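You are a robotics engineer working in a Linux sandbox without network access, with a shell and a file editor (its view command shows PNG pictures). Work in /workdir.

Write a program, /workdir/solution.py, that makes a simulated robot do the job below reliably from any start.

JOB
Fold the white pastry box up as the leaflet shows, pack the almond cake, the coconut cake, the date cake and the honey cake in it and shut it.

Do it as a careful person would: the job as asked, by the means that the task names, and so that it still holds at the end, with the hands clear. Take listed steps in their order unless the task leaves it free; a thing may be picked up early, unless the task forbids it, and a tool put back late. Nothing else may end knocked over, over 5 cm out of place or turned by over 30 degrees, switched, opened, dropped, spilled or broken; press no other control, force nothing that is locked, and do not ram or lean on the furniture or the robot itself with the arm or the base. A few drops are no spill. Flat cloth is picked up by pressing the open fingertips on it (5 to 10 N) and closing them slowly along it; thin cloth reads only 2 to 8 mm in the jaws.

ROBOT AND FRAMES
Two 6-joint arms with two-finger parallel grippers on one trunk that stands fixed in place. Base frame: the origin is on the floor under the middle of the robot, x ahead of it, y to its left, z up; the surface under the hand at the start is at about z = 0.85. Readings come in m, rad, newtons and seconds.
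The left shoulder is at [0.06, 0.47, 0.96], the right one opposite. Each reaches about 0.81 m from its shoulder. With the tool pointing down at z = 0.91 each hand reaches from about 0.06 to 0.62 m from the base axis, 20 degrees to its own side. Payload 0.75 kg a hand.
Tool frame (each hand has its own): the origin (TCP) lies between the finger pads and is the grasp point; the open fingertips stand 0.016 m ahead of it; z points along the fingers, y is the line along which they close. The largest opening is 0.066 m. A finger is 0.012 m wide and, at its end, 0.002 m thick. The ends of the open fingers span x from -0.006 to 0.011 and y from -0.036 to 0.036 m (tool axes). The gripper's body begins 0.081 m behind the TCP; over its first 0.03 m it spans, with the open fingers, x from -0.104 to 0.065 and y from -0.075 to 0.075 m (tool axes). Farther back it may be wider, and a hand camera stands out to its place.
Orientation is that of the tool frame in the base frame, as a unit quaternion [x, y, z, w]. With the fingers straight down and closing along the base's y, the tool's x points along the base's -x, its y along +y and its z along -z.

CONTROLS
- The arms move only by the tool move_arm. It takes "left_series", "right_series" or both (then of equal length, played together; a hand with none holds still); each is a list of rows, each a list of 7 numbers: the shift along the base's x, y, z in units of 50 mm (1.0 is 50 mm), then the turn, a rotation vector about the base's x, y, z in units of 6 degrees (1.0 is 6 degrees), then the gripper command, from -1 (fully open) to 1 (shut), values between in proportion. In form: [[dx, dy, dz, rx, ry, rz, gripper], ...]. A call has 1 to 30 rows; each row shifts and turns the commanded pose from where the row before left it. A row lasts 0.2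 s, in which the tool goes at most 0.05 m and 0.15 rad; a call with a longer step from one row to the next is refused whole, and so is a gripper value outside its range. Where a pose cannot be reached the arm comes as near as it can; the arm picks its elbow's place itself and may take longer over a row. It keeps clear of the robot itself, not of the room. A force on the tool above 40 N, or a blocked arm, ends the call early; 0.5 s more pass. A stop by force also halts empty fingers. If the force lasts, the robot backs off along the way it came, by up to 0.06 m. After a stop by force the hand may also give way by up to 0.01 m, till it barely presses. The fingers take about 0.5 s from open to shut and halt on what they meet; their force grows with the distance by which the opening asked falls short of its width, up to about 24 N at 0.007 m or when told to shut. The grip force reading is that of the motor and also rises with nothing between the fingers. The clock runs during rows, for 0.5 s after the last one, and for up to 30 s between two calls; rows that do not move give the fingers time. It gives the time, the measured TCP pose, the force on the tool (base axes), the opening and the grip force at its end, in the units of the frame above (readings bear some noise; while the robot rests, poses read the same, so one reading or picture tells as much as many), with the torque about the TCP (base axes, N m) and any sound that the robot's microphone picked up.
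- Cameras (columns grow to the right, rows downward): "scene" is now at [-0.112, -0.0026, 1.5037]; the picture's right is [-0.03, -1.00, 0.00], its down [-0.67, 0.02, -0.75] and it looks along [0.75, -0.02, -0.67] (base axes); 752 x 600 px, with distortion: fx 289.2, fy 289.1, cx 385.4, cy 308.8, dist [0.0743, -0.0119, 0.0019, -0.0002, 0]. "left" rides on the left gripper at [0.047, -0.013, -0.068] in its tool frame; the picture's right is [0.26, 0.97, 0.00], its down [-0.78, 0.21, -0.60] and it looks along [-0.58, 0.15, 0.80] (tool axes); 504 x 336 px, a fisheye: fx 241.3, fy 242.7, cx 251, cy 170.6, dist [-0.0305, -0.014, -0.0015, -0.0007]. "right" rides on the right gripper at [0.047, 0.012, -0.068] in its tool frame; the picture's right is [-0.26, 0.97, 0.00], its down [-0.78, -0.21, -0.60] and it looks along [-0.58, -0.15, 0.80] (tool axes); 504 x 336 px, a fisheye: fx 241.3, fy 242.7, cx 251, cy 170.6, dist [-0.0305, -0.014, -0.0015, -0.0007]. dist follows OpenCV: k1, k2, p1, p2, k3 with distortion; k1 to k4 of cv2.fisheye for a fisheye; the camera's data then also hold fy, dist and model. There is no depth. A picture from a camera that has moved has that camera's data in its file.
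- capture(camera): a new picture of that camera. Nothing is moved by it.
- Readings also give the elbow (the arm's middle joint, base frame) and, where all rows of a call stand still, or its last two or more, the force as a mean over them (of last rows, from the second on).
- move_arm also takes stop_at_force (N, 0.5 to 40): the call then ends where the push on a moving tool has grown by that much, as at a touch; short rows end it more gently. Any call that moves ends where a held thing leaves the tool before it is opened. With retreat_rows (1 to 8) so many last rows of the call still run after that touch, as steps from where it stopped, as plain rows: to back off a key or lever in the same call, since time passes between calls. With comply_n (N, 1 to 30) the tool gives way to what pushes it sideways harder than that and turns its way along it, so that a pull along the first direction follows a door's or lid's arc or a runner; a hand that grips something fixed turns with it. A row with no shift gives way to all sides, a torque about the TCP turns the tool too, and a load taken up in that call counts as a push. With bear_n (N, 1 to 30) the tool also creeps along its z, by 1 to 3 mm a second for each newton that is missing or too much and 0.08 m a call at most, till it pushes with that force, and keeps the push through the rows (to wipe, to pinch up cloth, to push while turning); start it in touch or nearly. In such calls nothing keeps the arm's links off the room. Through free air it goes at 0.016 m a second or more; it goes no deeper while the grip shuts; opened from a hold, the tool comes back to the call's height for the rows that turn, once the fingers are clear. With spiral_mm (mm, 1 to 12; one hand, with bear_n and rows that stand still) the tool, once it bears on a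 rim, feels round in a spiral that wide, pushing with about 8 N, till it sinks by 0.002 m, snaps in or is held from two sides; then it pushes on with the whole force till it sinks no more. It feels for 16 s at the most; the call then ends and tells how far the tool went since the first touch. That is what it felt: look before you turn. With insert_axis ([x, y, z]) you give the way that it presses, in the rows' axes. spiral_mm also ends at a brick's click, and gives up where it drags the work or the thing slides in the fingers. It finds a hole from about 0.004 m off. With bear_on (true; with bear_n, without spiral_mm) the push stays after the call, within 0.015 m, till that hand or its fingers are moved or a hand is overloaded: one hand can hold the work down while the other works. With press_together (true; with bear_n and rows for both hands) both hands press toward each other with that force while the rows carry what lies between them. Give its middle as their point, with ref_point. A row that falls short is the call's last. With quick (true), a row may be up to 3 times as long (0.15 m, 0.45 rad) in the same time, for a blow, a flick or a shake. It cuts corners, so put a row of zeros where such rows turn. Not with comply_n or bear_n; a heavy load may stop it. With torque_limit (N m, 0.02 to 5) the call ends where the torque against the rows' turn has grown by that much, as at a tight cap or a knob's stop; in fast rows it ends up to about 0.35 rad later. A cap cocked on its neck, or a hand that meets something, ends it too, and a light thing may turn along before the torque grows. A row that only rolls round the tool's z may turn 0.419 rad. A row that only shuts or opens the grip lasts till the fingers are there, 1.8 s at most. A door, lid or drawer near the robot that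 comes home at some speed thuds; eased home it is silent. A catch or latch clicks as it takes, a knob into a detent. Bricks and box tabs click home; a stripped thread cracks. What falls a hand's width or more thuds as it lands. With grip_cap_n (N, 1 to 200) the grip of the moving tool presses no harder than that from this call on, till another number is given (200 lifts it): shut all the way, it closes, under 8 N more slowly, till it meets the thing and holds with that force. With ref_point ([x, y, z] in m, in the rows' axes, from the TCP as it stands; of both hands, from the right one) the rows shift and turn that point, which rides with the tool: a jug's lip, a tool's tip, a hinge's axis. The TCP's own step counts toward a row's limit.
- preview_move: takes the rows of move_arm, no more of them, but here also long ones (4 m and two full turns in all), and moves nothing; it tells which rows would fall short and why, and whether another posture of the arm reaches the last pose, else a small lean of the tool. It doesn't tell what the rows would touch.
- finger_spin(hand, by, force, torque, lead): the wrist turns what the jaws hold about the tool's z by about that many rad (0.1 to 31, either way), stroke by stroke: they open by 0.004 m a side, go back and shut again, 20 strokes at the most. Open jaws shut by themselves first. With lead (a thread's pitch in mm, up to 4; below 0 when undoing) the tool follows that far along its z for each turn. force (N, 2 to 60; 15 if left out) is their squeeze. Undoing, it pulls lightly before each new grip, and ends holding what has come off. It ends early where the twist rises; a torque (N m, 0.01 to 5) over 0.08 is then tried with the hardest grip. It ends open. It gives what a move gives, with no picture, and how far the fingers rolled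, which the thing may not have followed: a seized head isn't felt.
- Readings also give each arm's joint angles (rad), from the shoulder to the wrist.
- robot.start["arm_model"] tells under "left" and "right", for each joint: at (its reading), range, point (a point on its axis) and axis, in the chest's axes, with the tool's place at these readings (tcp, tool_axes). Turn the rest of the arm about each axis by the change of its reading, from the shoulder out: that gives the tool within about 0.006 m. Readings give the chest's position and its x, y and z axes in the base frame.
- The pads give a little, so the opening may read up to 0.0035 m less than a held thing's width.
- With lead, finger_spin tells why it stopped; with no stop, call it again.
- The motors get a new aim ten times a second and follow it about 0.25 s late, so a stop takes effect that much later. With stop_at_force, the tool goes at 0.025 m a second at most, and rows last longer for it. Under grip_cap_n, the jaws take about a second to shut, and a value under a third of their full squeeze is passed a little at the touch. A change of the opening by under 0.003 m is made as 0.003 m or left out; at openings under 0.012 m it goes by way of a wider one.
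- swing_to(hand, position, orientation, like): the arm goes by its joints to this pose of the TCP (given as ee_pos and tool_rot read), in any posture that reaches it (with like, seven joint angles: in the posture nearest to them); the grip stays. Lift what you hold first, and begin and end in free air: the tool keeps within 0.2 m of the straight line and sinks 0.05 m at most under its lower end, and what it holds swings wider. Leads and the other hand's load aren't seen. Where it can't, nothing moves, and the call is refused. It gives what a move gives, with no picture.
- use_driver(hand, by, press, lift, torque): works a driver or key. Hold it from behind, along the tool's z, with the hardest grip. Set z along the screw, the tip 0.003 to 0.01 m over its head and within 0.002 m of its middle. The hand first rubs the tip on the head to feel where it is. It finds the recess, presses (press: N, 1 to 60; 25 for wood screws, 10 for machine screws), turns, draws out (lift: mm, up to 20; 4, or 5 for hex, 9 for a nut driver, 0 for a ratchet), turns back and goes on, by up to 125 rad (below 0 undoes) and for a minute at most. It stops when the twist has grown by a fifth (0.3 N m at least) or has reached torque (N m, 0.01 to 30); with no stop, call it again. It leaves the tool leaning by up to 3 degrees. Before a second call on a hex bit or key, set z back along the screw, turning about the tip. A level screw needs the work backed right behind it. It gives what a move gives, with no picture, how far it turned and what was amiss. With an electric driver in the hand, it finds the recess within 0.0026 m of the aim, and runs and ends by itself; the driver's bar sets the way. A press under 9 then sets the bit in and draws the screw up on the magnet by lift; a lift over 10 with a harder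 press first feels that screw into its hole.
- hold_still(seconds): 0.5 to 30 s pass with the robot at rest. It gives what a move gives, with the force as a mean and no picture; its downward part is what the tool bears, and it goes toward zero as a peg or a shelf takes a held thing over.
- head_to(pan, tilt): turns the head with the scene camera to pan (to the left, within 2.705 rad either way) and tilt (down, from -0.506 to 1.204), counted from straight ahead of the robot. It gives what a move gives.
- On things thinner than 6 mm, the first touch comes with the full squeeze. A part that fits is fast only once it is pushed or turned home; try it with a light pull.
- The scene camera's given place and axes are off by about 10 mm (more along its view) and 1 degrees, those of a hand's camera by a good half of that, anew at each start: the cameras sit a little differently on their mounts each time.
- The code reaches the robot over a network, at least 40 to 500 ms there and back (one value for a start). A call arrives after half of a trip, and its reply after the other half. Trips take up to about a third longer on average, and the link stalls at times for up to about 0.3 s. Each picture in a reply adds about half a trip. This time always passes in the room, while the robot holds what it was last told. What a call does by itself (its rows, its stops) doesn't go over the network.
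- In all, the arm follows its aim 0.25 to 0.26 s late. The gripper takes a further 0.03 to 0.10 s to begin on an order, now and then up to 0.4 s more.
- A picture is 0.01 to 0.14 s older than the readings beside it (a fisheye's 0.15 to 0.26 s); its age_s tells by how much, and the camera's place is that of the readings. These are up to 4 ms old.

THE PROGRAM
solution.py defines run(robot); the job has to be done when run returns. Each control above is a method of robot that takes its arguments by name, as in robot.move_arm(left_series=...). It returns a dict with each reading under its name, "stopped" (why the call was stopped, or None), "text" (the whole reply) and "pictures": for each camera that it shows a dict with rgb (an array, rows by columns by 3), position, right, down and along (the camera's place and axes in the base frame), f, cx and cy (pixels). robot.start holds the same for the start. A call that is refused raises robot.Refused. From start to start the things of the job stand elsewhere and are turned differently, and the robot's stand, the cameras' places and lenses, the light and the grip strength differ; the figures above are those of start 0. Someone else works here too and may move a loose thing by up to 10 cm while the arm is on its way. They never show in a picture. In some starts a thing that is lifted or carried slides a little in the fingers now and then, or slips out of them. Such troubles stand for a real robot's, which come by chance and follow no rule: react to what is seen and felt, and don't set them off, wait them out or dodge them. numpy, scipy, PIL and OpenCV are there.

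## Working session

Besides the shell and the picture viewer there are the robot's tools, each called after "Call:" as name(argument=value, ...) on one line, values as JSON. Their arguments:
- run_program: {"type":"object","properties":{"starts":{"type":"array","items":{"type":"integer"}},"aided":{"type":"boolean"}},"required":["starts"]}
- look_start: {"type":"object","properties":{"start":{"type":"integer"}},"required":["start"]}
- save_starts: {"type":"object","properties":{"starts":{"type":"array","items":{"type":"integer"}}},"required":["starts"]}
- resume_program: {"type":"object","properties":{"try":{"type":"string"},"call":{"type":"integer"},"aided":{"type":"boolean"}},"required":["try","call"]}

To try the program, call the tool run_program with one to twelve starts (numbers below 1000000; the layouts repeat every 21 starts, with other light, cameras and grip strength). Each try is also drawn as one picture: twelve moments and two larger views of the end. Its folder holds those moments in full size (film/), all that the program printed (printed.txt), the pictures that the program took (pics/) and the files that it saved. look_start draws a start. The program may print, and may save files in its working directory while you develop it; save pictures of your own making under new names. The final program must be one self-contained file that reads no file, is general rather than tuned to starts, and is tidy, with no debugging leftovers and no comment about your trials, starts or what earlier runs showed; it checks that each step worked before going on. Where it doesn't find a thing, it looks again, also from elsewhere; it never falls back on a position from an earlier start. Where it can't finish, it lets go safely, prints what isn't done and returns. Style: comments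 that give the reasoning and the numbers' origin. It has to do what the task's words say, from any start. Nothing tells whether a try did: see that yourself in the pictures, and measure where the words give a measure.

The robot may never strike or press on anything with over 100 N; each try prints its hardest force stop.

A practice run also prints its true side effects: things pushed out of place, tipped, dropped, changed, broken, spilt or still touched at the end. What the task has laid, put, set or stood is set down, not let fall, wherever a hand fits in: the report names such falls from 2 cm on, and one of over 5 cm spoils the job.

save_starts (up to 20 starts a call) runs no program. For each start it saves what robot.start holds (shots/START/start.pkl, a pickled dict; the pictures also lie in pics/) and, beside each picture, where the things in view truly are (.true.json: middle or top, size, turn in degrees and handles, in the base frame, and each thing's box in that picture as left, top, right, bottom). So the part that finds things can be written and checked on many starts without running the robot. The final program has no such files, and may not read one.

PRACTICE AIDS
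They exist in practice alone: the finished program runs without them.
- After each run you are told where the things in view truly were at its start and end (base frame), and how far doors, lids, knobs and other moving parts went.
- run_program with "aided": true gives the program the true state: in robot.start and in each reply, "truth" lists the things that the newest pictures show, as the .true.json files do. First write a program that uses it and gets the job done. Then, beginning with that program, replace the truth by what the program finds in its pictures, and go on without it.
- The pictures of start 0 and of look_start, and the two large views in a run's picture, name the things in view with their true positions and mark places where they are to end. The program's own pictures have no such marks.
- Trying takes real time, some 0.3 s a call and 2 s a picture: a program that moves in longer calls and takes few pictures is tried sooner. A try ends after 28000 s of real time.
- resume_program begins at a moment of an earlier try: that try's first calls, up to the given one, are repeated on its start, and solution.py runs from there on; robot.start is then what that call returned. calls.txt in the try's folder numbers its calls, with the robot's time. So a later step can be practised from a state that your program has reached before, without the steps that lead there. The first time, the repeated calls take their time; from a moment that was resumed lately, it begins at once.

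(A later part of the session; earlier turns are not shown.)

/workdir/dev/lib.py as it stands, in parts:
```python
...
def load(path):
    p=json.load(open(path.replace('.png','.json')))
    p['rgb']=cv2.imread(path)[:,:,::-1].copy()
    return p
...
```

```bash
cd /workdir; cat dev/p3_belief.py dev/p4_motion.py
```

```text
# ---------------------------------------------------------------- what is known, and how well

TIP = np.array([0.004, 0.0, 0.016])    # the middle between the fingertips, in tool axes
JAW = 1.035                            # the fingertips' true gap for each metre of the reading


def finger_marks(opening):
    """Points and directions on the three edges that outline each finger for its hand camera."""
    half = opening / JAW / 2
    edges = [((0.0086, half + 0.0019, 0.016), (0.206, 0.422, -1), np.linspace(0.003, 0.028, 12)),
             ((-0.001, half - 0.0004, 0.016), (-0.355, 0.095, -1), np.linspace(0.003, 0.045, 14)),
             ((0.0086, half - 0.0004, 0.016), (-1, 0, 0), np.linspace(0.0024, 0.0072, 5))]
    marks = [(TIP + JAW * ((np.array(p) + t * np.array(d)) * (1, s, 1) - TIP), unit(d) * (1, s, 1),
              (0.006, s * (half + 0.003), -0.004))
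             for s in (1, -1) for p, d, ts in edges for t in ts]
    return map(np.array, zip(*marks))


def fit_mount(photo, mount, opening, rng):
    """Shift the camera on its hand till the black fingers lie where the picture shows them."""
    points, directions, cores = finger_marks(opening)
    pic, shift, sd = photo.pic, np.zeros(3), 0.006
    for reach, spread in ((45, 1), (20, 0.35), (6, 0.1), (3, 0), (3, 0)):
        camera = pose(p=shift) @ mount
        px = project(pic, camera, points)
        along = unit(project(pic, camera, points + 1e-3 * directions) - px)
        normal = np.c_[-along[:, 1], along[:, 0]]
        normal *= np.sign(((px - project(pic, camera, cores)) * normal).sum(1))[:, None]
        A = np.stack([((project(pic, camera, points - 1e-4 * e) - px) * normal).sum(1) for e in (X, Y, Z)], 1) * sd / 1e-4
        s = np.arange(-reach - 3, reach + 3.01, 0.5)
        profile = photo.sample(photo.grey, px[:, None] + s[:, None] * normal[:, None])
        rise = gaussian_filter1d(profile, 1.8, order=1, mode="nearest") * 5 * (np.roll(profile, 5, 1) < 110)
        offset, strength = peaks(rise, s)
        merit = strength**2 / (strength**2 + 400)
        if spread:
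            shift = shift + sd * search(A, offset, merit, shift / sd, spread, 15 * spread, reach, rng)
        else:
            w = merit[:, 0] / (1 + offset[:, 0] ** 2)
            shift = shift + sd * np.linalg.solve(A.T @ (w[:, None] * A) + np.eye(3), A.T @ (w * offset[:, 0]))
    return pose(p=shift) @ mount, w.mean()


class Belief:
    """A Kalman filter over the robot's errors and the box's state, fed with pictures of the box.

    Each arm has fixed errors of its joints' zeros, a smaller part that changes with the
    posture, and a lean of its camera. The head camera has a fixed error of its own."""

    ZERO = {"left": slice(0, 6), "right": slice(6, 12)}
    WANDER = {"left": slice(12, 18), "right": slice(18, 24)}
    LEAN = {"left": slice(24, 30), "right": slice(30, 36), "scene": slice(36, 42)}
    BOX, ANGLES = slice(42, 45), slice(45, 45 + len(FLAPS))
    WANDER_SD = np.array([0.2, 0.2, 0.25, 0.3, 0.35, 0.3]) * DEG

    def __init__(self, start):
        chest = np.array(start["chest position"])
        self.chain = {h: Chain(start["arm_model"][h], chest) for h in HANDS}
        self.given_mount = {h: inverse(read_pose(start, h)) @ given_pose(start["pictures"][h]) for h in HANDS}
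        self.mount = {}
        self.q = {h: self.chain[h].at for h in HANDS}
        self.rng = np.random.default_rng(0)
        self.x = np.zeros(45 + len(FLAPS))
        zero, lean = np.array([1.5, 1.2, 1.5, 2.5, 2.5, 2.5]) * DEG, [0.0008] * 3 + [0.006] * 3
        sd = np.r_[zero, zero, self.WANDER_SD, self.WANDER_SD, lean, lean, 0.007, 0.007, 0.012, [DEG] * 3,
                   0.02, 0.02, 0.08, np.full(len(FLAPS), 0.2 * DEG)]
        self.P = np.diag(sd**2)

    def read(self, h, tool, near):
        """Take in a hand's pose as the motors read it."""
        q = self.chain[h].solve(tool, near)[0]
        # What changes with the posture is forgotten over about 0.6 rad of travel.
        keep = np.ones(len(self.x))
        keep[self.WANDER[h]] = np.exp(-np.linalg.norm((q - self.q[h]) * (1, 1, 1, 0.6, 0.6, 0.3)) / 0.6)
        self.x *= keep
        self.P *= np.outer(keep, keep)
        self.P[self.WANDER[h], self.WANDER[h]] += np.diag((1 - keep[self.WANDER[h]] ** 2) * self.WANDER_SD**2)
        self.q[h] = q

    def error(self, h, x=None):
        x = self.x if x is None else x
        return x[self.ZERO[h]] + x[self.WANDER[h]]

    def tool(self, h, x=None):
        return self.chain[h].forward(self.q[h] + self.error(h, x))[0]

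    def box(self, x=None):
        bx, by, yaw = (self.x if x is None else x)[self.BOX]
        return pose(turn(yaw * Z), (bx, by, TABLE))

    def angles(self):
        return self.x[self.ANGLES].copy()

    def angle(self, flap):
        return self.x[self.ANGLES][FLAPS.index(flap)]

    def camera(self, name, pic, x=None):
        x = self.x if x is None else x
        if name == "scene":
            return given_pose(pic) @ nudge(x[self.LEAN[name]])
        # The fingers fix the camera but for a turn about their tips.
        return self.tool(name, x) @ pose(p=TIP) @ nudge(x[self.LEAN[name]]) @ pose(p=-TIP) @ self.mount[name]

    def assume(self, where, value, sd):
        """Replace some of the state by a new value that owes nothing to the rest."""
        self.x[where] = value
        self.P[where, :] = self.P[:, where] = 0
        index = np.arange(len(self.x))[where]
        self.P[index, index] = np.square(sd)

    def assume_angle(self, flap, degrees, sd):
        self.assume(self.ANGLES.start + FLAPS.index(flap), degrees * DEG, sd * DEG)

    def doubt_box(self, shift, yaw):
        self.P[self.BOX, self.BOX] += np.diag([shift, shift, yaw * DEG]) ** 2

    def see(self, name, photo, least=0.4):
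        """Take in one picture. Gives the share of the marks in sight that met an edge."""
        def relative(x):
            return inverse(self.box(x)) @ self.camera(name, photo.pic, x)

        def change(x):
            D = seen_from @ inverse(relative(x))
            return np.r_[D[:3, 3], rotvec(D[:3, :3]), x[self.ANGLES] - self.x[self.ANGLES]]

        seen_from = relative(self.x)
        H = np.zeros((6 + len(FLAPS), len(self.x)))
        H[6:, self.ANGLES] = np.eye(len(FLAPS))
        parts = [self.LEAN[name], self.BOX] + ([] if name == "scene" else [self.ZERO[name], self.WANDER[name]])
        for i in np.r_[tuple(parts)]:
            H[:, i] = change(self.x + 1e-5 * np.eye(len(self.x))[i]) / 1e-5
        S = H @ self.P @ H.T + np.diag(np.r_[[0.0004] * 3, [0.003] * 3, np.zeros(len(FLAPS))] ** 2)
        found = photo.fit(seen_from, self.angles(), S, self.rng)
        if found is None:
            return 0.0
        y, information, index, match = found
        if match.mean() >= least:
            K = self.P @ H.T @ np.linalg.inv(S)
            target = y
            for _ in range(3):
                x = self.x + K @ target
                target = y + H @ (x - self.x) - change(x)
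            self.x = x
            self.P = self.P - K @ (S - np.linalg.inv(np.linalg.inv(S) + information)) @ K.T
            self.P = (self.P + self.P.T) / 2
        return match.mean()


def read_pose(reply, h):
    return pose(Rotation.from_quat(reply[h + "_tool_rot"]).as_matrix(), reply[h + "_ee_pos"])


# ---------------------------------------------------------------- moving the hands

OPEN = 0.066 * JAW


class Trouble(Exception):
    """A step cannot be done or did not work."""


def hand_at(tip, z, y):
    """The tool pose with the fingertips' middle at `tip`, fingers along z, closing along about y."""
    z = unit(z)
    x = unit(np.cross(y, z))
    R = np.array([x, np.cross(z, x), z]).T
    return pose(R, np.asarray(tip, float) - R @ TIP)


def difference(A, B):
    """The shift and turn that lead from pose B to pose A."""
    return np.r_[A[:3, 3] - B[:3, 3], rotvec(A[:3, :3] @ B[:3, :3].T)]


class Step:
    """One row: a true pose of the tool, the jaws' opening, and the force to press with there."""

    def __init__(self, T, gap=None, push=(0, 0, 0)):
        self.T, self.gap, self.push = T, gap, np.array(push, float)


class Arm:
    """Turns true poses into rows, with a lead that makes up for sag and friction."""

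    def __init__(self, h, belief):
        self.h, self.belief, self.chain = h, belief, belief.chain[h]
        self.gap, self.way = OPEN, np.zeros(6)
        self.rebase(0.002)
        q = belief.q[h]
        self.sent = self.chain.forward(q + self.chain.sag(q))[0]

    def rebase(self, doubt):
        """After a stop the robot commands about the pose that it measures."""
        self.sent = self.chain.forward(self.belief.q[self.h])[0]
        self.doubt, self.last = doubt, None

    def joints(self, poses):
        """True joint angles along the poses, followed on from the present posture."""
        q, out = self.belief.q[self.h] + self.belief.error(self.h), []
        for T in poses:
            q, left = self.chain.solve(T, q)
            if left > 0.002:
                raise Trouble(f"the {self.h} hand does not reach {np.round(T[:3, 3], 3)}")
            out.append(q)
        return out

    def line(self, goals, stride, swing):
        """Steps on straight lines through the goals, one for each row."""
        steps, last = [], self.last or Step(self.belief.tool(self.h), self.gap)
        for goal in goals:
            goal = goal if isinstance(goal, Step) else Step(goal)
            goal = Step(goal.T, last.gap if goal.gap is None else goal.gap, goal.push)
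            d = difference(goal.T, last.T)
            n = max(1, int(np.ceil(max(np.linalg.norm(d[:3]) / stride, np.linalg.norm(d[3:]) / swing) - 1e-6)))
            steps += [Step(blend(last.T, goal.T, t), goal.gap, last.push + t * (goal.push - last.push))
                      for t in np.arange(1, n + 1) / n]
            last = goal
        return steps

    def rows(self, steps):
        rows, error = [], self.belief.error(self.h)
        reached = self.belief.q[self.h] if self.last is None else self.wanted
        for step, q in zip(steps, self.joints([step.T for step in steps])):
            q = q - error
            q = q + self.chain.forward(q)[1][:3].T @ step.push / STIFFNESS
            self.way = np.clip(self.way + (q - reached) / (0.1 * DEG), -1, 1)
            reached = q
            goal = self.chain.forward(q + self.chain.sag(q) + FRICTION * self.way)[0]
            d = difference(goal, self.sent)
            n = int(max(np.linalg.norm(d[:3]) / 0.049, np.linalg.norm(d[3:]) / 0.147)) + 1
            rows += [np.r_[d[:3] / 0.05 / n, d[3:] / (6 * DEG) / n, 1 - 2 * step.gap / OPEN].tolist()] * n
            self.sent = goal
        self.last, self.wanted, self.gap = steps[-1], reached, steps[-1].gap
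        return rows

    def learn(self):
        """In free air, what the hand misses by beyond its scatter of 1 mm is an error in `sent`."""
        miss = difference(self.chain.forward(self.belief.q[self.h])[0], self.chain.forward(self.wanted)[0])
        variance = self.doubt**2 + 0.0004**2
        gain = variance / (variance + 0.001**2)
        self.sent = pose(turn(gain * miss[3:]) @ self.sent[:3, :3], self.sent[:3, 3] + gain * miss[:3])
        self.doubt = np.sqrt((1 - gain) * variance)
        return miss


class Hands:
    """Moves the hands to true poses (as the belief has them) and takes the pictures."""

    def __init__(self, robot):
        self.robot = robot
        self.belief = Belief(robot.start)
        self.note(robot.start)
        self.settled = True
        self.arm = {h: Arm(h, self.belief) for h in HANDS}

    def note(self, reply):
        self.reply = reply
        for h in HANDS:
            self.belief.read(h, read_pose(reply, h), np.array(reply[h + "_joint angles"])[[0, 1, 3, 4, 5, 6]])
        return reply

    def tool(self, h):
        return self.belief.tool(h)

    def tip(self, h):
        return apply(self.tool(h), TIP)

    def aim(self, h):
        return self.tool(h) if self.arm[h].last is None else self.arm[h].last.T

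    def force(self, h):
        return np.array(self.reply.get(h + "_mean force", self.reply[h + "_ft_force"]))

    def opening(self, h):
        return self.reply[h + "_opening"] * JAW

    def photo(self, name):
        if not self.settled:    # a picture is up to 0.26 s old, and the arm follows 0.25 s late
            self.note(self.robot.hold_still(seconds=0.5))
            self.settled = True
        pic = self.robot.capture(camera=name)["pictures"][name]
        if name in HANDS:    # the hand may have crept since its last reading
            self.belief.read(name, given_pose(pic) @ inverse(self.belief.given_mount[name]), self.belief.q[name])
        return Photo(pic)

    def move(self, goals, stride=0.038, swing=0.12, rest=0, free=True, **options):
        """Go through the goals ({hand: poses or steps}). Gives the reason of a stop, or None."""
        steps = {h: self.arm[h].line(goals[h], stride, swing) for h in goals}
        for h in steps:
            self.arm[h].joints([step.T for step in steps[h]])
        series = {h: self.arm[h].rows(steps[h]) for h in steps}
        n = max(map(len, series.values())) + rest
        for h in series:
            series[h] += [[0.0] * 6 + series[h][-1][6:]] * (n - len(series[h]))
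        for i in range(0, n, 30):
            reply = self.note(self.robot.move_arm(**{h + "_series": series[h][i:i + 30] for h in series}, **options))
            if reply["stopped"]:
                break
        self.missed, self.settled = {}, rest >= 2
        for h in series:
            if reply["stopped"] or "bear_n" in options:
                self.arm[h].rebase(0.01)
            elif free and not steps[h][-1].push.any():
                self.missed[h] = self.arm[h].learn()
        return reply["stopped"]

    def go(self, h, *goals, **options):
        return self.move({h: goals}, **options)
```

```bash
cd /workdir; cat dev/dbg.py dev/xh.py dev/x7.py
```

```text
import pickle, os
LOG = []
OUT = open('out.txt', 'w')
def things(reply):
    return {t["name"].replace("white pastry box ", ""): t for t in reply.get("truth", [])}
def brief(reply):
    t = things(reply)
    b = t.get("white pastry box")
    s = f"box {round(b['centre'][0] * 1000)},{round(b['centre'][1] * 1000)},{b['yaw']:.0f}" + (f" tilt {b['tilt']} " if b['tilt'] else " ") if b else ""
    return s + " ".join(f"{''.join(w[0] for w in n.split()) if ' ' in n else n}={v['now']:.0f}" for n, v in sorted(t.items()) if "now" in v and abs(v["now"]) > 1.4)
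class Spy:
    def __init__(self, robot):
        self.robot, self.start, self.n, self.Refused = robot, robot.start, 0, robot.Refused
    def __getattr__(self, name):
        def call(**kw):
            r = getattr(self.robot, name)(**kw)
            self.n += 1
            LOG.append((self.n, name, kw, {k: v for k, v in r.items()}))
            return r
        return call
def vec(v, n=1): return ",".join(f"{x:.{n}f}" for x in v)
def say(H, what, h=None):
    s = f"[{H.robot.n} t={H.reply['time']:.0f}] {what}"
    if h:
        B = inverse(H.belief.box())
        s += f" tip {vec(apply(B, H.tip(h)) * 1000)}"
        s += f" off {vec((apply(B, H.tip(h)) - apply(B @ H.aim(h), TIP)) * 1000)}"
        s += f" F {vec(B[:3, :3] @ H.force(h), 0)} op {H.opening(h) * 1000:.1f} gf {H.reply[h + '_finger_force']}"
    extra = [l for l in H.reply["text"].split("\n") if not l.startswith(("left_", "right_", "time", "chest", "head", "left j", "right j", "taken", "stops so far"))]
    print(s, brief(LOG[-1][3] if LOG else H.reply), [e[:70] for e in extra] if any(extra) else "", flush=True, file=OUT)
def flatten(o):
    if type(o).__module__ not in ("builtins", "numpy") and type(o).__name__ in globals() and hasattr(o, "__dict__"):
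        return ("OBJ", type(o).__name__, {k: flatten(v) for k, v in o.__dict__.items() if k != "robot"})
    if type(o) is dict: return {k: flatten(v) for k, v in o.items()}
    if type(o) is list: return [flatten(v) for v in o]
    return o
def inflate(o):
    if type(o) is tuple and len(o) == 3 and isinstance(o[0], str) and o[0] == "OBJ":
        c = globals()[o[1]]; x = c.__new__(c); x.__dict__.update({k: inflate(v) for k, v in o[2].items()}); return x
    if type(o) is dict: return {k: inflate(v) for k, v in o.items()}
    if type(o) is list: return [inflate(v) for v in o]
    return o
def save(H, name, extra=None):
    pickle.dump((H.robot.n, flatten(H), flatten(extra)), open(f"{name}.pkl", "wb"))
    print("checkpoint", name, "call", H.robot.n)
def restore(robot, path):
    n, H, extra = pickle.load(open(path, "rb"))
    H = inflate(H); H.robot = robot; robot.n = n
    return H, inflate(extra)
def dump():
    pickle.dump([(n, a, k, {x: y for x, y in r.items() if x != "pictures"}) for n, a, k, r in LOG], open("log.pkl", "wb"))
def note(*a): print(*a, file=OUT, flush=True)
def start_number():
    return int(os.environ.get("START") or os.getcwd().split("start")[-1].split("_")[0])
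def run(robot):
    robot = Spy(robot)
    pickle.dump({k: v for k, v in robot.start.items() if k != "pictures"}, open("start.pkl", "wb"))
    try: work(robot)
    finally: dump()

L, R = HANDS
def tilted(u, v):
    return unit([np.tan(u * DEG), np.tan(v * DEG), -1])

def see(H, name, tag="", loud=False):
    ph = H.photo(name); b = H.belief
    if name != "scene" and name not in b.mount:
        b.mount[name], w = fit_mount(ph, b.given_mount[name], H.opening(name), b.rng)
    m = b.see(name, ph)
    if loud: say(H, f"see {name} {tag} match {m:.2f} est {vec(b.x[b.BOX] * (1000, 1000, 1 / DEG))} ")

def cheat(H):
    b = H.belief; t = things(LOG[-1][3]); x = t.get("white pastry box")
    if x: b.assume(b.BOX, [x["centre"][0], x["centre"][1], x["yaw"] * DEG], [0.0005, 0.0005, 0.005])
    for n, v in t.items():
        n = {"front wall": "front", "wall top": "top", "inner wall": "inner", "back wall": "back", "lid flap": "tuck"}.get(n, n.replace("lid wing", "wing"))
        if n in FLAPS: b.assume_angle(n, v["now"], 0.7)

def angle(n): return things(LOG[-1][3]).get(n, {"now": -1})["now"]

class Lab:
    def __init__(s, H): s.H, s.b = H, H.belief
    def at(s, p, z, y): return s.b.box() @ hand_at(p, z, y)
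    def F(s, f): return s.b.box()[:3, :3] @ np.array(f, float)
    def begin(s, robot):
        H, b, at = s.H, s.b, s.at
        t = things(robot.start)["white pastry box"]
        b.assume(b.BOX, [t["centre"][0], t["centre"][1], t["yaw"] * DEG], [0.001, 0.001, 0.005])
        b.see("scene", Photo(robot.start["pictures"]["scene"]))
        H.move({L: [at((-0.02, 0.0, 0.10), tilted(0, 0), -X)], R: [at((0.22, -0.05, 0.10), tilted(-20, 0), -X)]}, rest=2); see(H, L); see(H, R)
    def drag(s, goal, n=3):
        H, b, at = s.H, s.b, s.at
        for k in range(n):
            d = np.r_[goal, TABLE] - b.box()[:3, 3]
            if np.linalg.norm(d) < 0.012: break
            d = d * 1.55 * min(1, 0.13 / np.linalg.norm(d))
            T = at((-0.02, 0.06, 0.0028), tilted(0, 0), -X)
            H.go(L, pose(p=0.03 * Z) @ T, pose(p=0.01 * Z) @ T, Step(T, push=(0, 0, -8)), Step(pose(p=d) @ T, push=(0, 0, -8)), pose(p=d + 0.03 * Z) @ T, stride=0.02)
            cheat(H); say(H, "dragged")
    def hold(s, h, p, z, N=15, y=-X, side=(0, 0, 0)):
        H = s.H; T = s.at(p, z, y)
        H.go(h, Step(pose(p=0.06 * Z) @ T, 0.0), pose(p=0.015 * Z) @ T, T, Step(T, push=(0, 0, -N)))
        more = N + 1.3 * (N - H.force(h)[2])
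        H.go(h, Step(T, push=np.array([0, 0, -more]) + s.F(side))); say(H, "hold", h)
    def padder(s, c, o, tilt, sign, gap=0.04, lean=0):
        c = np.array(c, float); z = -o * np.sin(tilt * DEG) - Z * np.cos(tilt * DEG); low = o * np.cos(tilt * DEG) - Z * np.sin(tilt * DEG)
        return lambda rad, a, w=0.0014: s.at(c + rad * (o * np.cos(a * DEG) + Z * np.sin(a * DEG)) + w * Z - low * gap / 2, z, sign * low)
    def flick(s, h, name, c, o, r, tilt, N, sign, tops=(18, 36)):
        H = s.H; pad = s.padder(c, o, tilt, sign); dw = 0.0024 * np.sin(tilt * DEG)
        H.go(h, Step(pad(r + 0.006, 0, 0.03), 0.04), pad(r + 0.006, 0, 0.008))
        H.go(h, pad(r + 0.005, 0, dw), Step(pad(r + 0.005, 0, dw), push=(0, 0, -6)), Step(pad(r, 0, dw), push=s.F(-N * o - 5 * Z)), stride=0.003, rest=2); say(H, "in", h)
        now = 0
        for top in tops:
            H.go(h, *[Step(pad(r, a, dw), push=s.F(-N * (o * np.cos(a * DEG) + Z * np.sin(a * DEG)))) for a in np.linspace(now, top, 7)], rest=1); say(H, f"flick {top}", h); now = top
        H.go(h, pad(r + 0.008, now - 5), pad(r + 0.012, 10), stride=0.01, free=False); say(H, "back")
    def series(s, h, name, pad, tops, r0=0.034, enough=83):
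        H = s.H; now = 0
        for top in tops:
            rad = lambda a: max(0.034, r0 - 0.002 * max(a - 10, 0))
            H.go(h, *[pad(rad(a), a) for a in list(range(now + 10, top, 10)) + [top]], stride=0.015, free=False, rest=2); say(H, f"arc {top}", h)
            if angle(name) < 10: return
            now = max(10, top - 60)
            H.go(h, *[pad(rad(a), a) for a in range(top - 10, now - 1, -10)], stride=0.015, free=False); say(H, "released")
            if angle(name) > enough: break
        H.go(h, pad(0.04, 40), pad(0.04, 40, 0.06))


def work(robot):
    H = Hands(robot); b = H.belief; variant = start_number() // 21
    s = Lab(H); at = s.at; s.begin(robot)
    H.go(R, at((0.33, -0.08, 0.10), tilted(-10, 0), -X))
    s.drag((0.35, 0.10))
    H.move({L: [at((-0.13, -0.02, 0.04), tilted(15, 0), -X)], R: [at((0.08, 0, 0.06), tilted(-25, 0), -X)]}, rest=2); see(H, L); see(H, R, loud=True)
    save(H, "placed")
    tilt, N = ((15, 15), (10, 15), (20, 13), (15, 19))[variant]
    s.hold(R, (0.02, 0.0, 0.004), tilted(-25, 5), 26, side=(-5, 0, 0))
    s.flick(L, "left side", (-HALF_U, 0, 0), -X, WALL, tilt, N, 1)
    if angle("left side") < 6: s.flick(L, "left side", (-HALF_U, 0, 0), -X, WALL, tilt, N + 3, 1)
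    if angle("left side") < 6: return
    pad = s.padder((-HALF_U, 0, 0), -X, 35, 1)
    H.go(L, pad(WALL + 0.008, 0, 0.003), pad(0.036, 0, 0.003), stride=0.008, free=False)
    s.series(L, "left side", pad, (45, 70, 90, 105, 115, 125, 135, 145))
    H.go(R, pose(p=0.06 * Z) @ H.aim(R), Step(at((0.14, -0.02, 0.04), tilted(-15, 0), -X), 0.04), rest=2); cheat(H); see(H, R, loud=True)
    H.go(L, at((-0.11, 0.0, 0.09), tilted(20, 0), -X))
    s.hold(L, (-0.01, 0.0, 0.0035), tilted(15, 0), 26, side=(5, 0, 0))
    s.flick(R, "right side", (HALF_U, 0, 0), X, WALL, tilt, N, -1)
    if angle("right side") < 6: s.flick(R, "right side", (HALF_U, 0, 0), X, WALL, tilt, N + 3, -1)
    if angle("right side") < 6: return
    pad = s.padder((HALF_U, 0, 0), X, 35, -1)
    H.go(R, pad(WALL + 0.008, 0, 0.003), pad(0.036, 0, 0.003), stride=0.008, free=False)
    s.series(R, "right side", pad, (105, 115, 125, 135, 145))
    H.go(L, pose(p=0.08 * Z) @ H.aim(L), rest=2); cheat(H); see(H, L, loud=True); see(H, R, loud=True); H.photo("scene"); say(H, "end"); save(H, "sides")
```

```bash
cd /workdir; cat dev/lib.py dev/pics.py dev/fake.py; cat runs/013_start21/out.txt; ls runs/013_start21 runs/013_start21/pics runs/013_start21/film
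```

```text
import glob,json,pickle
for f in sorted(glob.glob('/workdir/dev/p[0-9]*_*.py')):
    exec(compile(open(f).read(),f,'exec'))
np.set_printoptions(precision=2,suppress=True,linewidth=200)
def load(path):
    p=json.load(open(path.replace('.png','.json')))
    p['rgb']=cv2.imread(path)[:,:,::-1].copy()
    return p
def draw(pic,camera,angles,scale=2,match=None):
    ph=Photo(pic); idx,px,n,J=ph.marks(camera,angles)
    im=cv2.resize(pic['rgb'][:,:,::-1],None,fx=scale,fy=scale,interpolation=cv2.INTER_CUBIC)
    for i,p in zip(idx,px): cv2.circle(im,tuple(int(round(v)) for v in (p+0.5)*scale-0.5),1,(0,0,255) if MARK_KIND[i]==CUT else (255,0,0),-1)
    return im
def sheet(ims,cols,name='/workdir/v/a.png'):
    h=max(i.shape[0] for i in ims); w=max(i.shape[1] for i in ims)
    ims=[cv2.copyMakeBorder(i,0,h-i.shape[0],0,w-i.shape[1],0) for i in ims]
    while len(ims)%cols: ims.append(ims[0]*0)
    cv2.imwrite(name,np.vstack([np.hstack(ims[i:i+cols]) for i in range(0,len(ims),cols)]))
def true_box(things):
    t={th['name']:th for th in things}; b=t['white pastry box']
    return pose(turn(Z*b['yaw']*DEG),[b['centre'][0],b['centre'][1],TABLE])
import sys,glob,cv2,numpy as np
# usage: pics.py cols scale run:idx[,idx][:x0,y0,x1,y1] ...   (idx = k-th picture taken by the program, or a file stem)
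cols,scale=int(sys.argv[1]),float(sys.argv[2]); ims=[]
for a in sys.argv[3:]:
    p=a.split(':'); d=glob.glob(f'/workdir/runs/{p[0]}')[0]
    fs=[f for f in sorted(glob.glob(d+'/pics/*.png')) if '/000_' not in f]
    for i in p[1].split(','):
        if i[0]=='f': f=sorted(glob.glob(d+'/film/*.png'))[int(i[1:])]
        else: f=fs[int(i)] if i.lstrip('-').isdigit() else f'{d}/pics/{i}.png'
        im=cv2.imread(f)
        if len(p)>2: x0,y0,x1,y1=map(int,p[2].split(',')); im=im[y0:y1,x0:x1]
        im=cv2.resize(im,None,fx=scale,fy=scale,interpolation=cv2.INTER_CUBIC)
        cv2.putText(im,p[0][-7:]+' '+i+' '+f.split('/')[-1][:-4],(4,14),0,0.5,(0,255,0),1); ims.append(im)
h=max(i.shape[0] for i in ims); w=max(i.shape[1] for i in ims)
ims=[cv2.copyMakeBorder(i,0,h-i.shape[0],0,w-i.shape[1],0) for i in ims]
while len(ims)%cols: ims.append(ims[0]*0)
cv2.imwrite('/workdir/v/a.png',np.vstack([np.hstack(ims[i:i+cols]) for i in range(0,len(ims),cols)]))
"""Dry run: an ideal robot without physics, to catch crashes and reach errors."""
import sys,runpy,pickle,json,copy,numpy as np
from scipy.spatial.transform import Rotation as Rot
class Fake:
    class Refused(Exception): pass
    def __init__(s,n):
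        s.start=pickle.load(open(f'/workdir/shots/{n}/start.pkl','rb')); s.start['truth']=json.load(open(f'/workdir/shots/{n}/pics/000_scene.true.json'))['things']
        s.r=dict(s.start); s.g=runpy.run_path('/workdir/solution.py'); s.ch={h:s.g['Chain'](s.start['arm_model'][h],np.array(s.start['chest position'])) for h in('left','right')}
    def move_arm(s,**kw):
        s.r=dict(s.r)
        for h in('left','right'):
            rows=kw.get(h+'_series')
            if not rows: continue
            assert len(rows)<=30
            p=np.array(s.r[h+'_ee_pos']); R=Rot.from_quat(s.r[h+'_tool_rot']); q=np.array(s.r[h+'_joint angles'])[[0,1,3,4,5,6]]
            for r in rows:
                assert np.linalg.norm(r[:3])<=1 and np.linalg.norm(r[3:6])*np.radians(6)<=.15 and -1<=r[6]<=1,r
                p=p+np.array(r[:3])*.05; R=Rot.from_rotvec(np.radians(6)*np.array(r[3:6]))*R; q,e=s.ch[h].solve(s.g['pose'](R.as_matrix(),p),q)
            s.r[h+'_ee_pos']=list(p); s.r[h+'_tool_rot']=list(R.as_quat()); s.r[h+'_joint angles']=list(np.insert(q,2,0)); s.r[h+'_opening']=(1-rows[-1][6])*.033; n=len(rows)
        import os
        if os.environ.get('BOX') and s.r['time']>8:
            s.r['truth']=copy.deepcopy(s.r['truth']); x,y,a=map(float,os.environ['BOX'].split(','))
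            for t in s.r['truth']:
                if t['name']=='white pastry box': t['centre']=[x,y,.851]; t['yaw']=a
                if 'now' in t: t['now']=float(os.environ.get('ANG',0))
        s.r['time']+=n*.2+.8; s.r['text']=''
        return s.r
    def capture(s,camera):
        r=dict(s.r); p=dict(s.start['pictures'][camera]); 
        if camera!='scene':
            g=s.g; C=g['read_pose'](r,camera)@g['inverse'](g['read_pose'](s.start,camera))@g['given_pose'](p); p['position']=C[:3,3]; p['right'],p['down'],p['along']=C[:3,:3].T; p['rgb']=p['rgb']*0+128
        return {'pictures':{camera:p},'text':'','stopped':None,'truth':r['truth']}
    def hold_still(s,seconds): return s.r
    def preview_move(s,**k): return s.r
    def head_to(s,**k): return s.r
if __name__=='__main__':
    import os,importlib; os.chdir('/tmp'); sys.path.insert(0,'/workdir'); 
    f=Fake(int(sys.argv[1]) if len(sys.argv)>1 else 0); runpy.run_path('/workdir/solution.py')['run'](f)
[5 t=9] dragged box 358,102,-94  
[8 t=11] see right  match 0.84 est 358.1,102.0,-94.0  box 358,102,-94  
[10 t=14] hold tip 22.6,-2.7,1.6 off 2.6,-2.7,-2.4 F -2,5,26 op 0.0 gf 20.4 box 358,102,-94  
[12 t=17] in tip -110.6,-1.6,4.4 off 1.7,-1.6,0.6 F -17,-7,7 op 42.5 gf 5.9 box 358,102,-94  
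[13 t=19] flick 18 tip -110.2,-2.0,12.8 off -0.1,-2.0,-5.1 F -11,4,-6 op 42.5 gf 5.0 box 358,102,-94 ls=11 
[14 t=22] flick 36 tip -106.9,-2.0,23.3 off -3.2,-2.0,-7.4 F -11,2,-5 op 42.2 gf 4.5 box 358,102,-94 ls=26 
[15 t=23] back box 358,102,-94 ls=6 
[17 t=27] arc 45 tip -104.6,2.0,32.5 off -10.4,2.0,-4.5 F -6,-1,-6 op 41.5 gf 3.0 box 358,102,-94 ls=34 
[18 t=28] released box 358,102,-94 ls=20 
[19 t=30] arc 70 tip -91.3,3.6,41.9 off -9.5,3.6,-2.9 F -7,-3,-3 op 41.2 gf 2.5 box 358,102,-94 ls=56 
[20 t=32] released box 358,102,-94 ls=26 
[21 t=35] arc 90 tip -78.0,1.6,44.9 off -7.9,1.6,-2.0 F -8,-8,1 op 41.2 gf 2.0 box 358,102,-94 ls=77 
[22 t=37] released box 358,102,-94 ls=38 
[23 t=39] arc 105 tip -67.3,1.8,45.4 off -6.0,1.8,-0.4 F -7,-7,1 op 40.8 gf 1.8 box 358,102,-94 ls=96 
[24 t=41] released box 358,102,-94 ls=48 
[25 t=44] arc 115 tip -62.0,4.6,43.9 off -6.3,4.6,0.2 F -7,-6,1 op 40.8 gf 1.3 box 358,102,-94 ls=106 
[26 t=46] released box 358,102,-94 ls=55 
[27 t=48] arc 125 tip -55.4,4.6,41.7 off -4.8,4.6,0.9 F -7,-5,2 op 40.8 gf 1.4 box 358,102,-94 ls=118 
[28 t=50] released box 358,102,-94 ls=68 
[29 t=52] arc 135 tip -50.7,4.9,38.3 off -4.6,4.9,1.4 F -7,-5,2 op 40.8 gf 0.7 box 358,102,-94 ls=129 
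[30 t=54] released box 358,102,-94 ls=77 
[31 t=56] arc 145 tip -47.0,3.6,35.1 off -4.7,3.6,2.8 F -9,-7,7 op 40.8 gf 0.1 box 358,102,-94 lbe=-6 lfe=-6 ls=138 
[32 t=58] released box 358,102,-94 ls=86 
[35 t=62] see right  match 0.84 est 356.0,98.0,-93.9  box 356,98,-94 ls=73 
[38 t=66] hold tip -11.7,-2.1,2.8 off -1.7,-2.1,-0.7 F -5,0,24 op 0.0 gf 20.5 box 356,98,-94 ls=73 
[40 t=70] in tip 110.4,-3.1,2.4 off -1.9,-3.1,-1.5 F 22,-5,2 op 43.3 gf 7.1 box 356,98,-94 ls=73 
[41 t=72] flick 18 tip 110.3,-3.2,7.5 off 0.3,-3.2,-10.4 F 14,-2,-4 op 42.5 gf 5.5 box 356,98,-94 ls=73 rs=7 
[42 t=74] flick 36 tip 107.1,-3.3,19.1 off 3.5,-3.3,-11.5 F 20,-5,-1 op 42.5 gf 6.4 box 356,98,-94 ls=73 rs=23 
[43 t=75] back box 356,98,-94 ls=73 rs=5 
[45 t=79] in tip 109.6,-3.4,2.5 off -2.7,-3.4,-1.4 F 23,-4,2 op 43.3 gf 7.6 box 356,98,-94 ls=73 rs=5 
[46 t=81] flick 18 tip 108.0,-3.3,11.2 off -2.1,-3.3,-6.8 F 18,-3,-2 op 43.0 gf 6.8 box 356,99,-94 ls=73 rs=17 
[47 t=83] flick 36 tip 104.7,-3.2,19.9 off 1.1,-3.2,-10.8 F 20,-5,-0 op 42.5 gf 5.9 box 356,99,-94 ls=73 rs=29 
[48 t=84] back box 356,99,-94 ls=73 rs=10 
[50 t=90] arc 105 tip 65.0,3.0,44.0 off 3.7,3.0,-1.7 F 11,-5,-0 op 41.2 gf 2.3 box 356,99,-94 ls=73 rs=102 
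[51 t=92] released box 356,99,-94 ls=73 rs=51 
[52 t=94] arc 115 tip 58.9,3.5,43.9 off 3.1,3.5,0.2 F 10,-4,1 op 40.8 gf 1.4 box 356,99,-94 ls=73 rs=112 
[53 t=96] released box 356,99,-94 ls=73 rs=57 
[54 t=98] arc 125 tip 52.9,3.8,41.2 off 2.3,3.8,0.4 F 10,-5,1 op 40.8 gf 1.5 box 356,99,-94 ls=73 rs=124 
[55 t=100] released box 356,98,-94 ls=73 rs=68 
[56 t=102] arc 135 tip 47.9,3.0,37.7 off 1.9,3.0,0.8 F 11,-5,1 op 41.2 gf 1.7 box 356,98,-94 ls=73 rs=134 
[57 t=104] released box 356,98,-94 ls=73 rs=76 
[58 t=107] arc 145 tip 45.2,3.9,36.3 off 2.9,3.9,3.9 F 15,-6,5 op 41.2 gf 2.4 box 356,98,-94 ls=73 rbe=-8 rfe=-8 rs=139 
[59 t=108] released box 356,98,-94 ls=73 rs=87 
[62 t=111] see left  match 0.66 est 353.0,100.0,-93.9  box 353,100,-94 ls=73 rs=75 
[63 t=111] see right  match 0.80 est 353.0,100.0,-93.9  box 353,100,-94 ls=73 rs=75 
[64 t=111] end box 353,100,-94 ls=73 rs=75 
runs/013_start21:
calls.txt
film
film.png
log.pkl
out.txt
pics
placed.pkl
printed.txt
sides.pkl
solution.py
start.pkl

runs/013_start21/film:
00_0s.png
01_14s.png
02_25s.png
03_30s.png
04_44s.png
05_57s.png
06_67s.png
07_81s.png
08_91s.png
09_98s.png
10_111s.png
11_112s.png

runs/013_start21/pics:
000_left.json
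000_left.png
000_right.json
000_right.png
000_scene.json
000_scene.png
002_left.json
002_left.png
003_right.json
003_right.png
008_left.json
008_left.png
009_right.json
009_right.png
045_right.json
045_right.png
080_left.json
080_left.png
081_right.json
081_right.png
082_scene.json
082_scene.png
```

View /workdir/v/leaf.png

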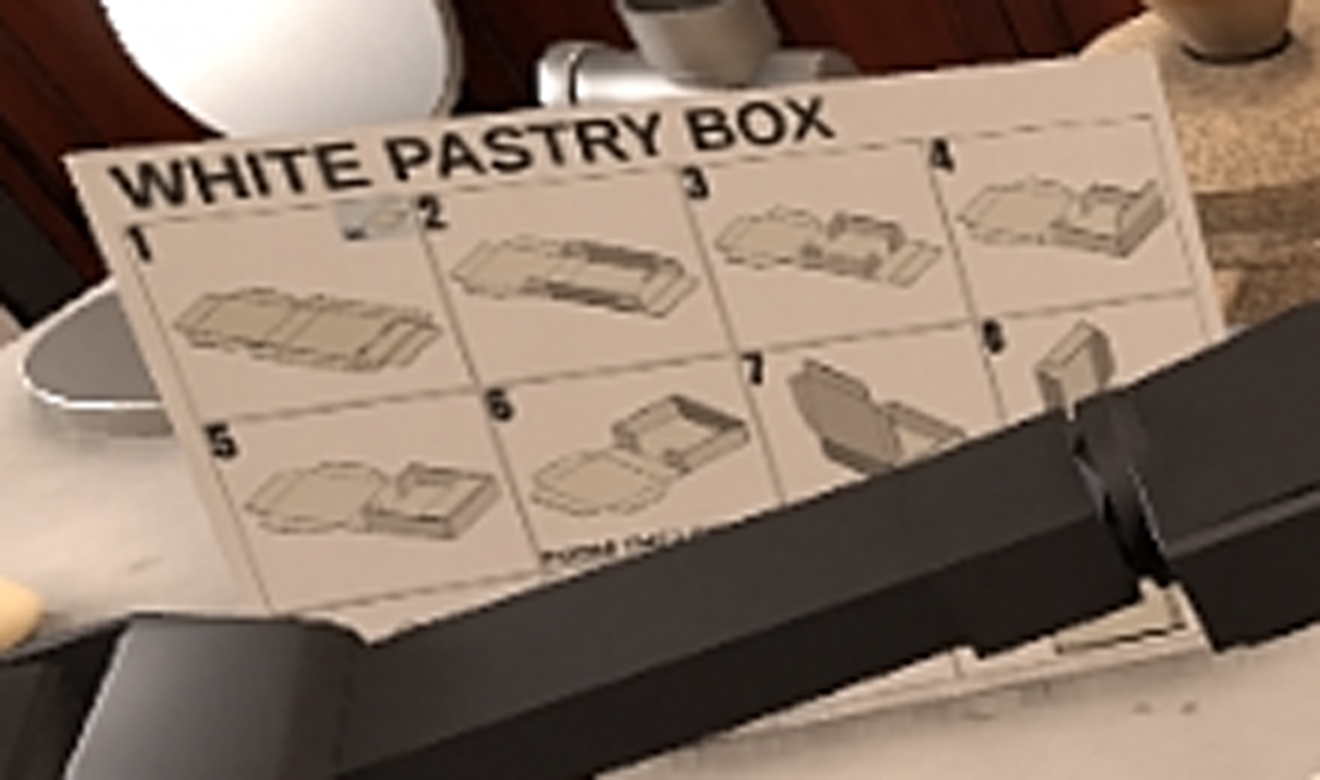

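View /workdir/start0/pics/000_scene.png

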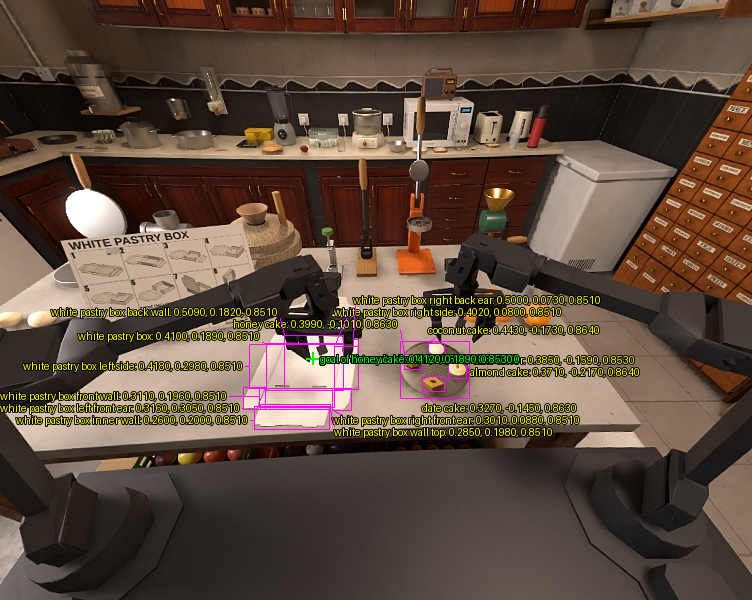

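```bash
cd /workdir; python3 dev/pics.py 2 1.3 013_start21:-3,-2 013_start21:-1:200,200,560,460 013_start21:f11; cat runs/013_start21/printed.txt | tail -30 | cut -c1-400; cat shots/0/pics/000_scene.true.json | python3 -c "
import json,sys
d=json.load(sys.stdin)
for t in d['things']:
    print({k:v for k,v in t.items() if k not in ('box',)})
" | cut -c1-420
```

```text
checkpoint placed call 8
checkpoint sides call 64
{'name': 'white pastry box', 'centre': [0.41, 0.189, 0.851], 'size': [0.173, 0.153, 0.003], 'yaw': -94.0, 'tilt': 0, 'foot_top_z': [0.85, 0.853]}
{'name': 'almond cake', 'centre': [0.371, -0.217, 0.864], 'size': [0.046, 0.046, 0.02], 'yaw': -14.0, 'tilt': 0, 'foot_top_z': [0.854, 0.873]}
{'name': 'white pastry box inside', 'top': [0.412, 0.189, 0.853], 'size': [0.146, 0.116], 'yaw': -94.0}
{'name': 'coconut cake', 'centre': [0.443, -0.173, 0.864], 'size': [0.046, 0.046, 0.02], 'yaw': -104.0, 'tilt': 0, 'foot_top_z': [0.854, 0.873]}
{'name': 'date cake', 'centre': [0.327, -0.145, 0.863], 'size': [0.053, 0.036, 0.018], 'yaw': -104.0, 'tilt': 0, 'foot_top_z': [0.854, 0.872]}
{'name': 'honey cake', 'centre': [0.399, -0.101, 0.863], 'size': [0.044, 0.044, 0.019], 'yaw': -14.0, 'tilt': 0, 'foot_top_z': [0.854, 0.873]}
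{'name': 'white pastry box right front ear', 'centre': [0.301, 0.088, 0.851], 'handles': [[0.279, 0.094, 0.851]], 'moves': 'turns', 'axis': [0.07, 1.0, 0.0], 'pivot': [0.329, 0.085, 0.851], 'now': -0.0, 'shut_open': [90.0, 0.0]}
{'name': 'cake salver', 'centre': [0.385, -0.159, 0.853], 'size': [0.186, 0.186, 0.007], 'yaw': -59.0, 'tilt': 0, 'foot_top_z': [0.85, 0.857]}
{'name': 'white pastry box wall top', 'centre': [0.285, 0.198, 0.851], 'moves': 'turns', 'axis': [0.07, 1.0, 0.0], 'pivot': [0.289, 0.198, 0.851], 'now': -0.0, 'shut_open': [90.0, 0.0]}
{'name': 'white pastry box inner wall', 'centre': [0.26, 0.2, 0.851], 'handles': [[0.246, 0.201, 0.851]], 'moves': 'turns', 'axis': [0.07, 1.0, 0.0], 'pivot': [0.282, 0.198, 0.851], 'now': -0.0, 'shut_open': [90.0, 0.0]}
{'name': 'white pastry box front wall', 'centre': [0.311, 0.196, 0.851], 'moves': 'turns', 'axis': [0.07, 1.0, 0.0], 'pivot': [0.334, 0.195, 0.851], 'now': -0.0, 'shut_open': [90.0, 0.0]}
{'name': 'white pastry box right side', 'centre': [0.402, 0.08, 0.851], 'moves': 'turns', 'axis': [-1.0, 0.07, 0.0], 'pivot': [0.404, 0.103, 0.851], 'now': 0.0, 'shut_open': [90.0, 0.0]}
{'name': 'white pastry box left front ear', 'centre': [0.316, 0.305, 0.851], 'handles': [[0.294, 0.298, 0.851]], 'moves': 'turns', 'axis': [0.07, 1.0, 0.0], 'pivot': [0.345, 0.304, 0.851], 'now': -0.0, 'shut_open': [90.0, 0.0]}
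{'name': 'white pastry box right back ear', 'centre': [0.5, 0.073, 0.851], 'handles': [[0.52, 0.076, 0.851]], 'moves': 'turns', 'axis': [-0.07, -1.0, 0.0], 'pivot': [0.475, 0.074, 0.851], 'now': 0.0, 'shut_open': [90.0, 0.0]}
{'name': 'white pastry box left side', 'centre': [0.418, 0.298, 0.851], 'moves': 'turns', 'axis': [1.0, -0.07, 0.0], 'pivot': [0.416, 0.275, 0.851], 'now': 0.0, 'shut_open': [90.0, 0.0]}
{'name': 'white pastry box back wall', 'centre': [0.509, 0.182, 0.851], 'moves': 'turns', 'axis': [-0.07, -1.0, 0.0], 'pivot': [0.486, 0.184, 0.851], 'now': -0.0, 'shut_open': [90.0, 0.0]}
```

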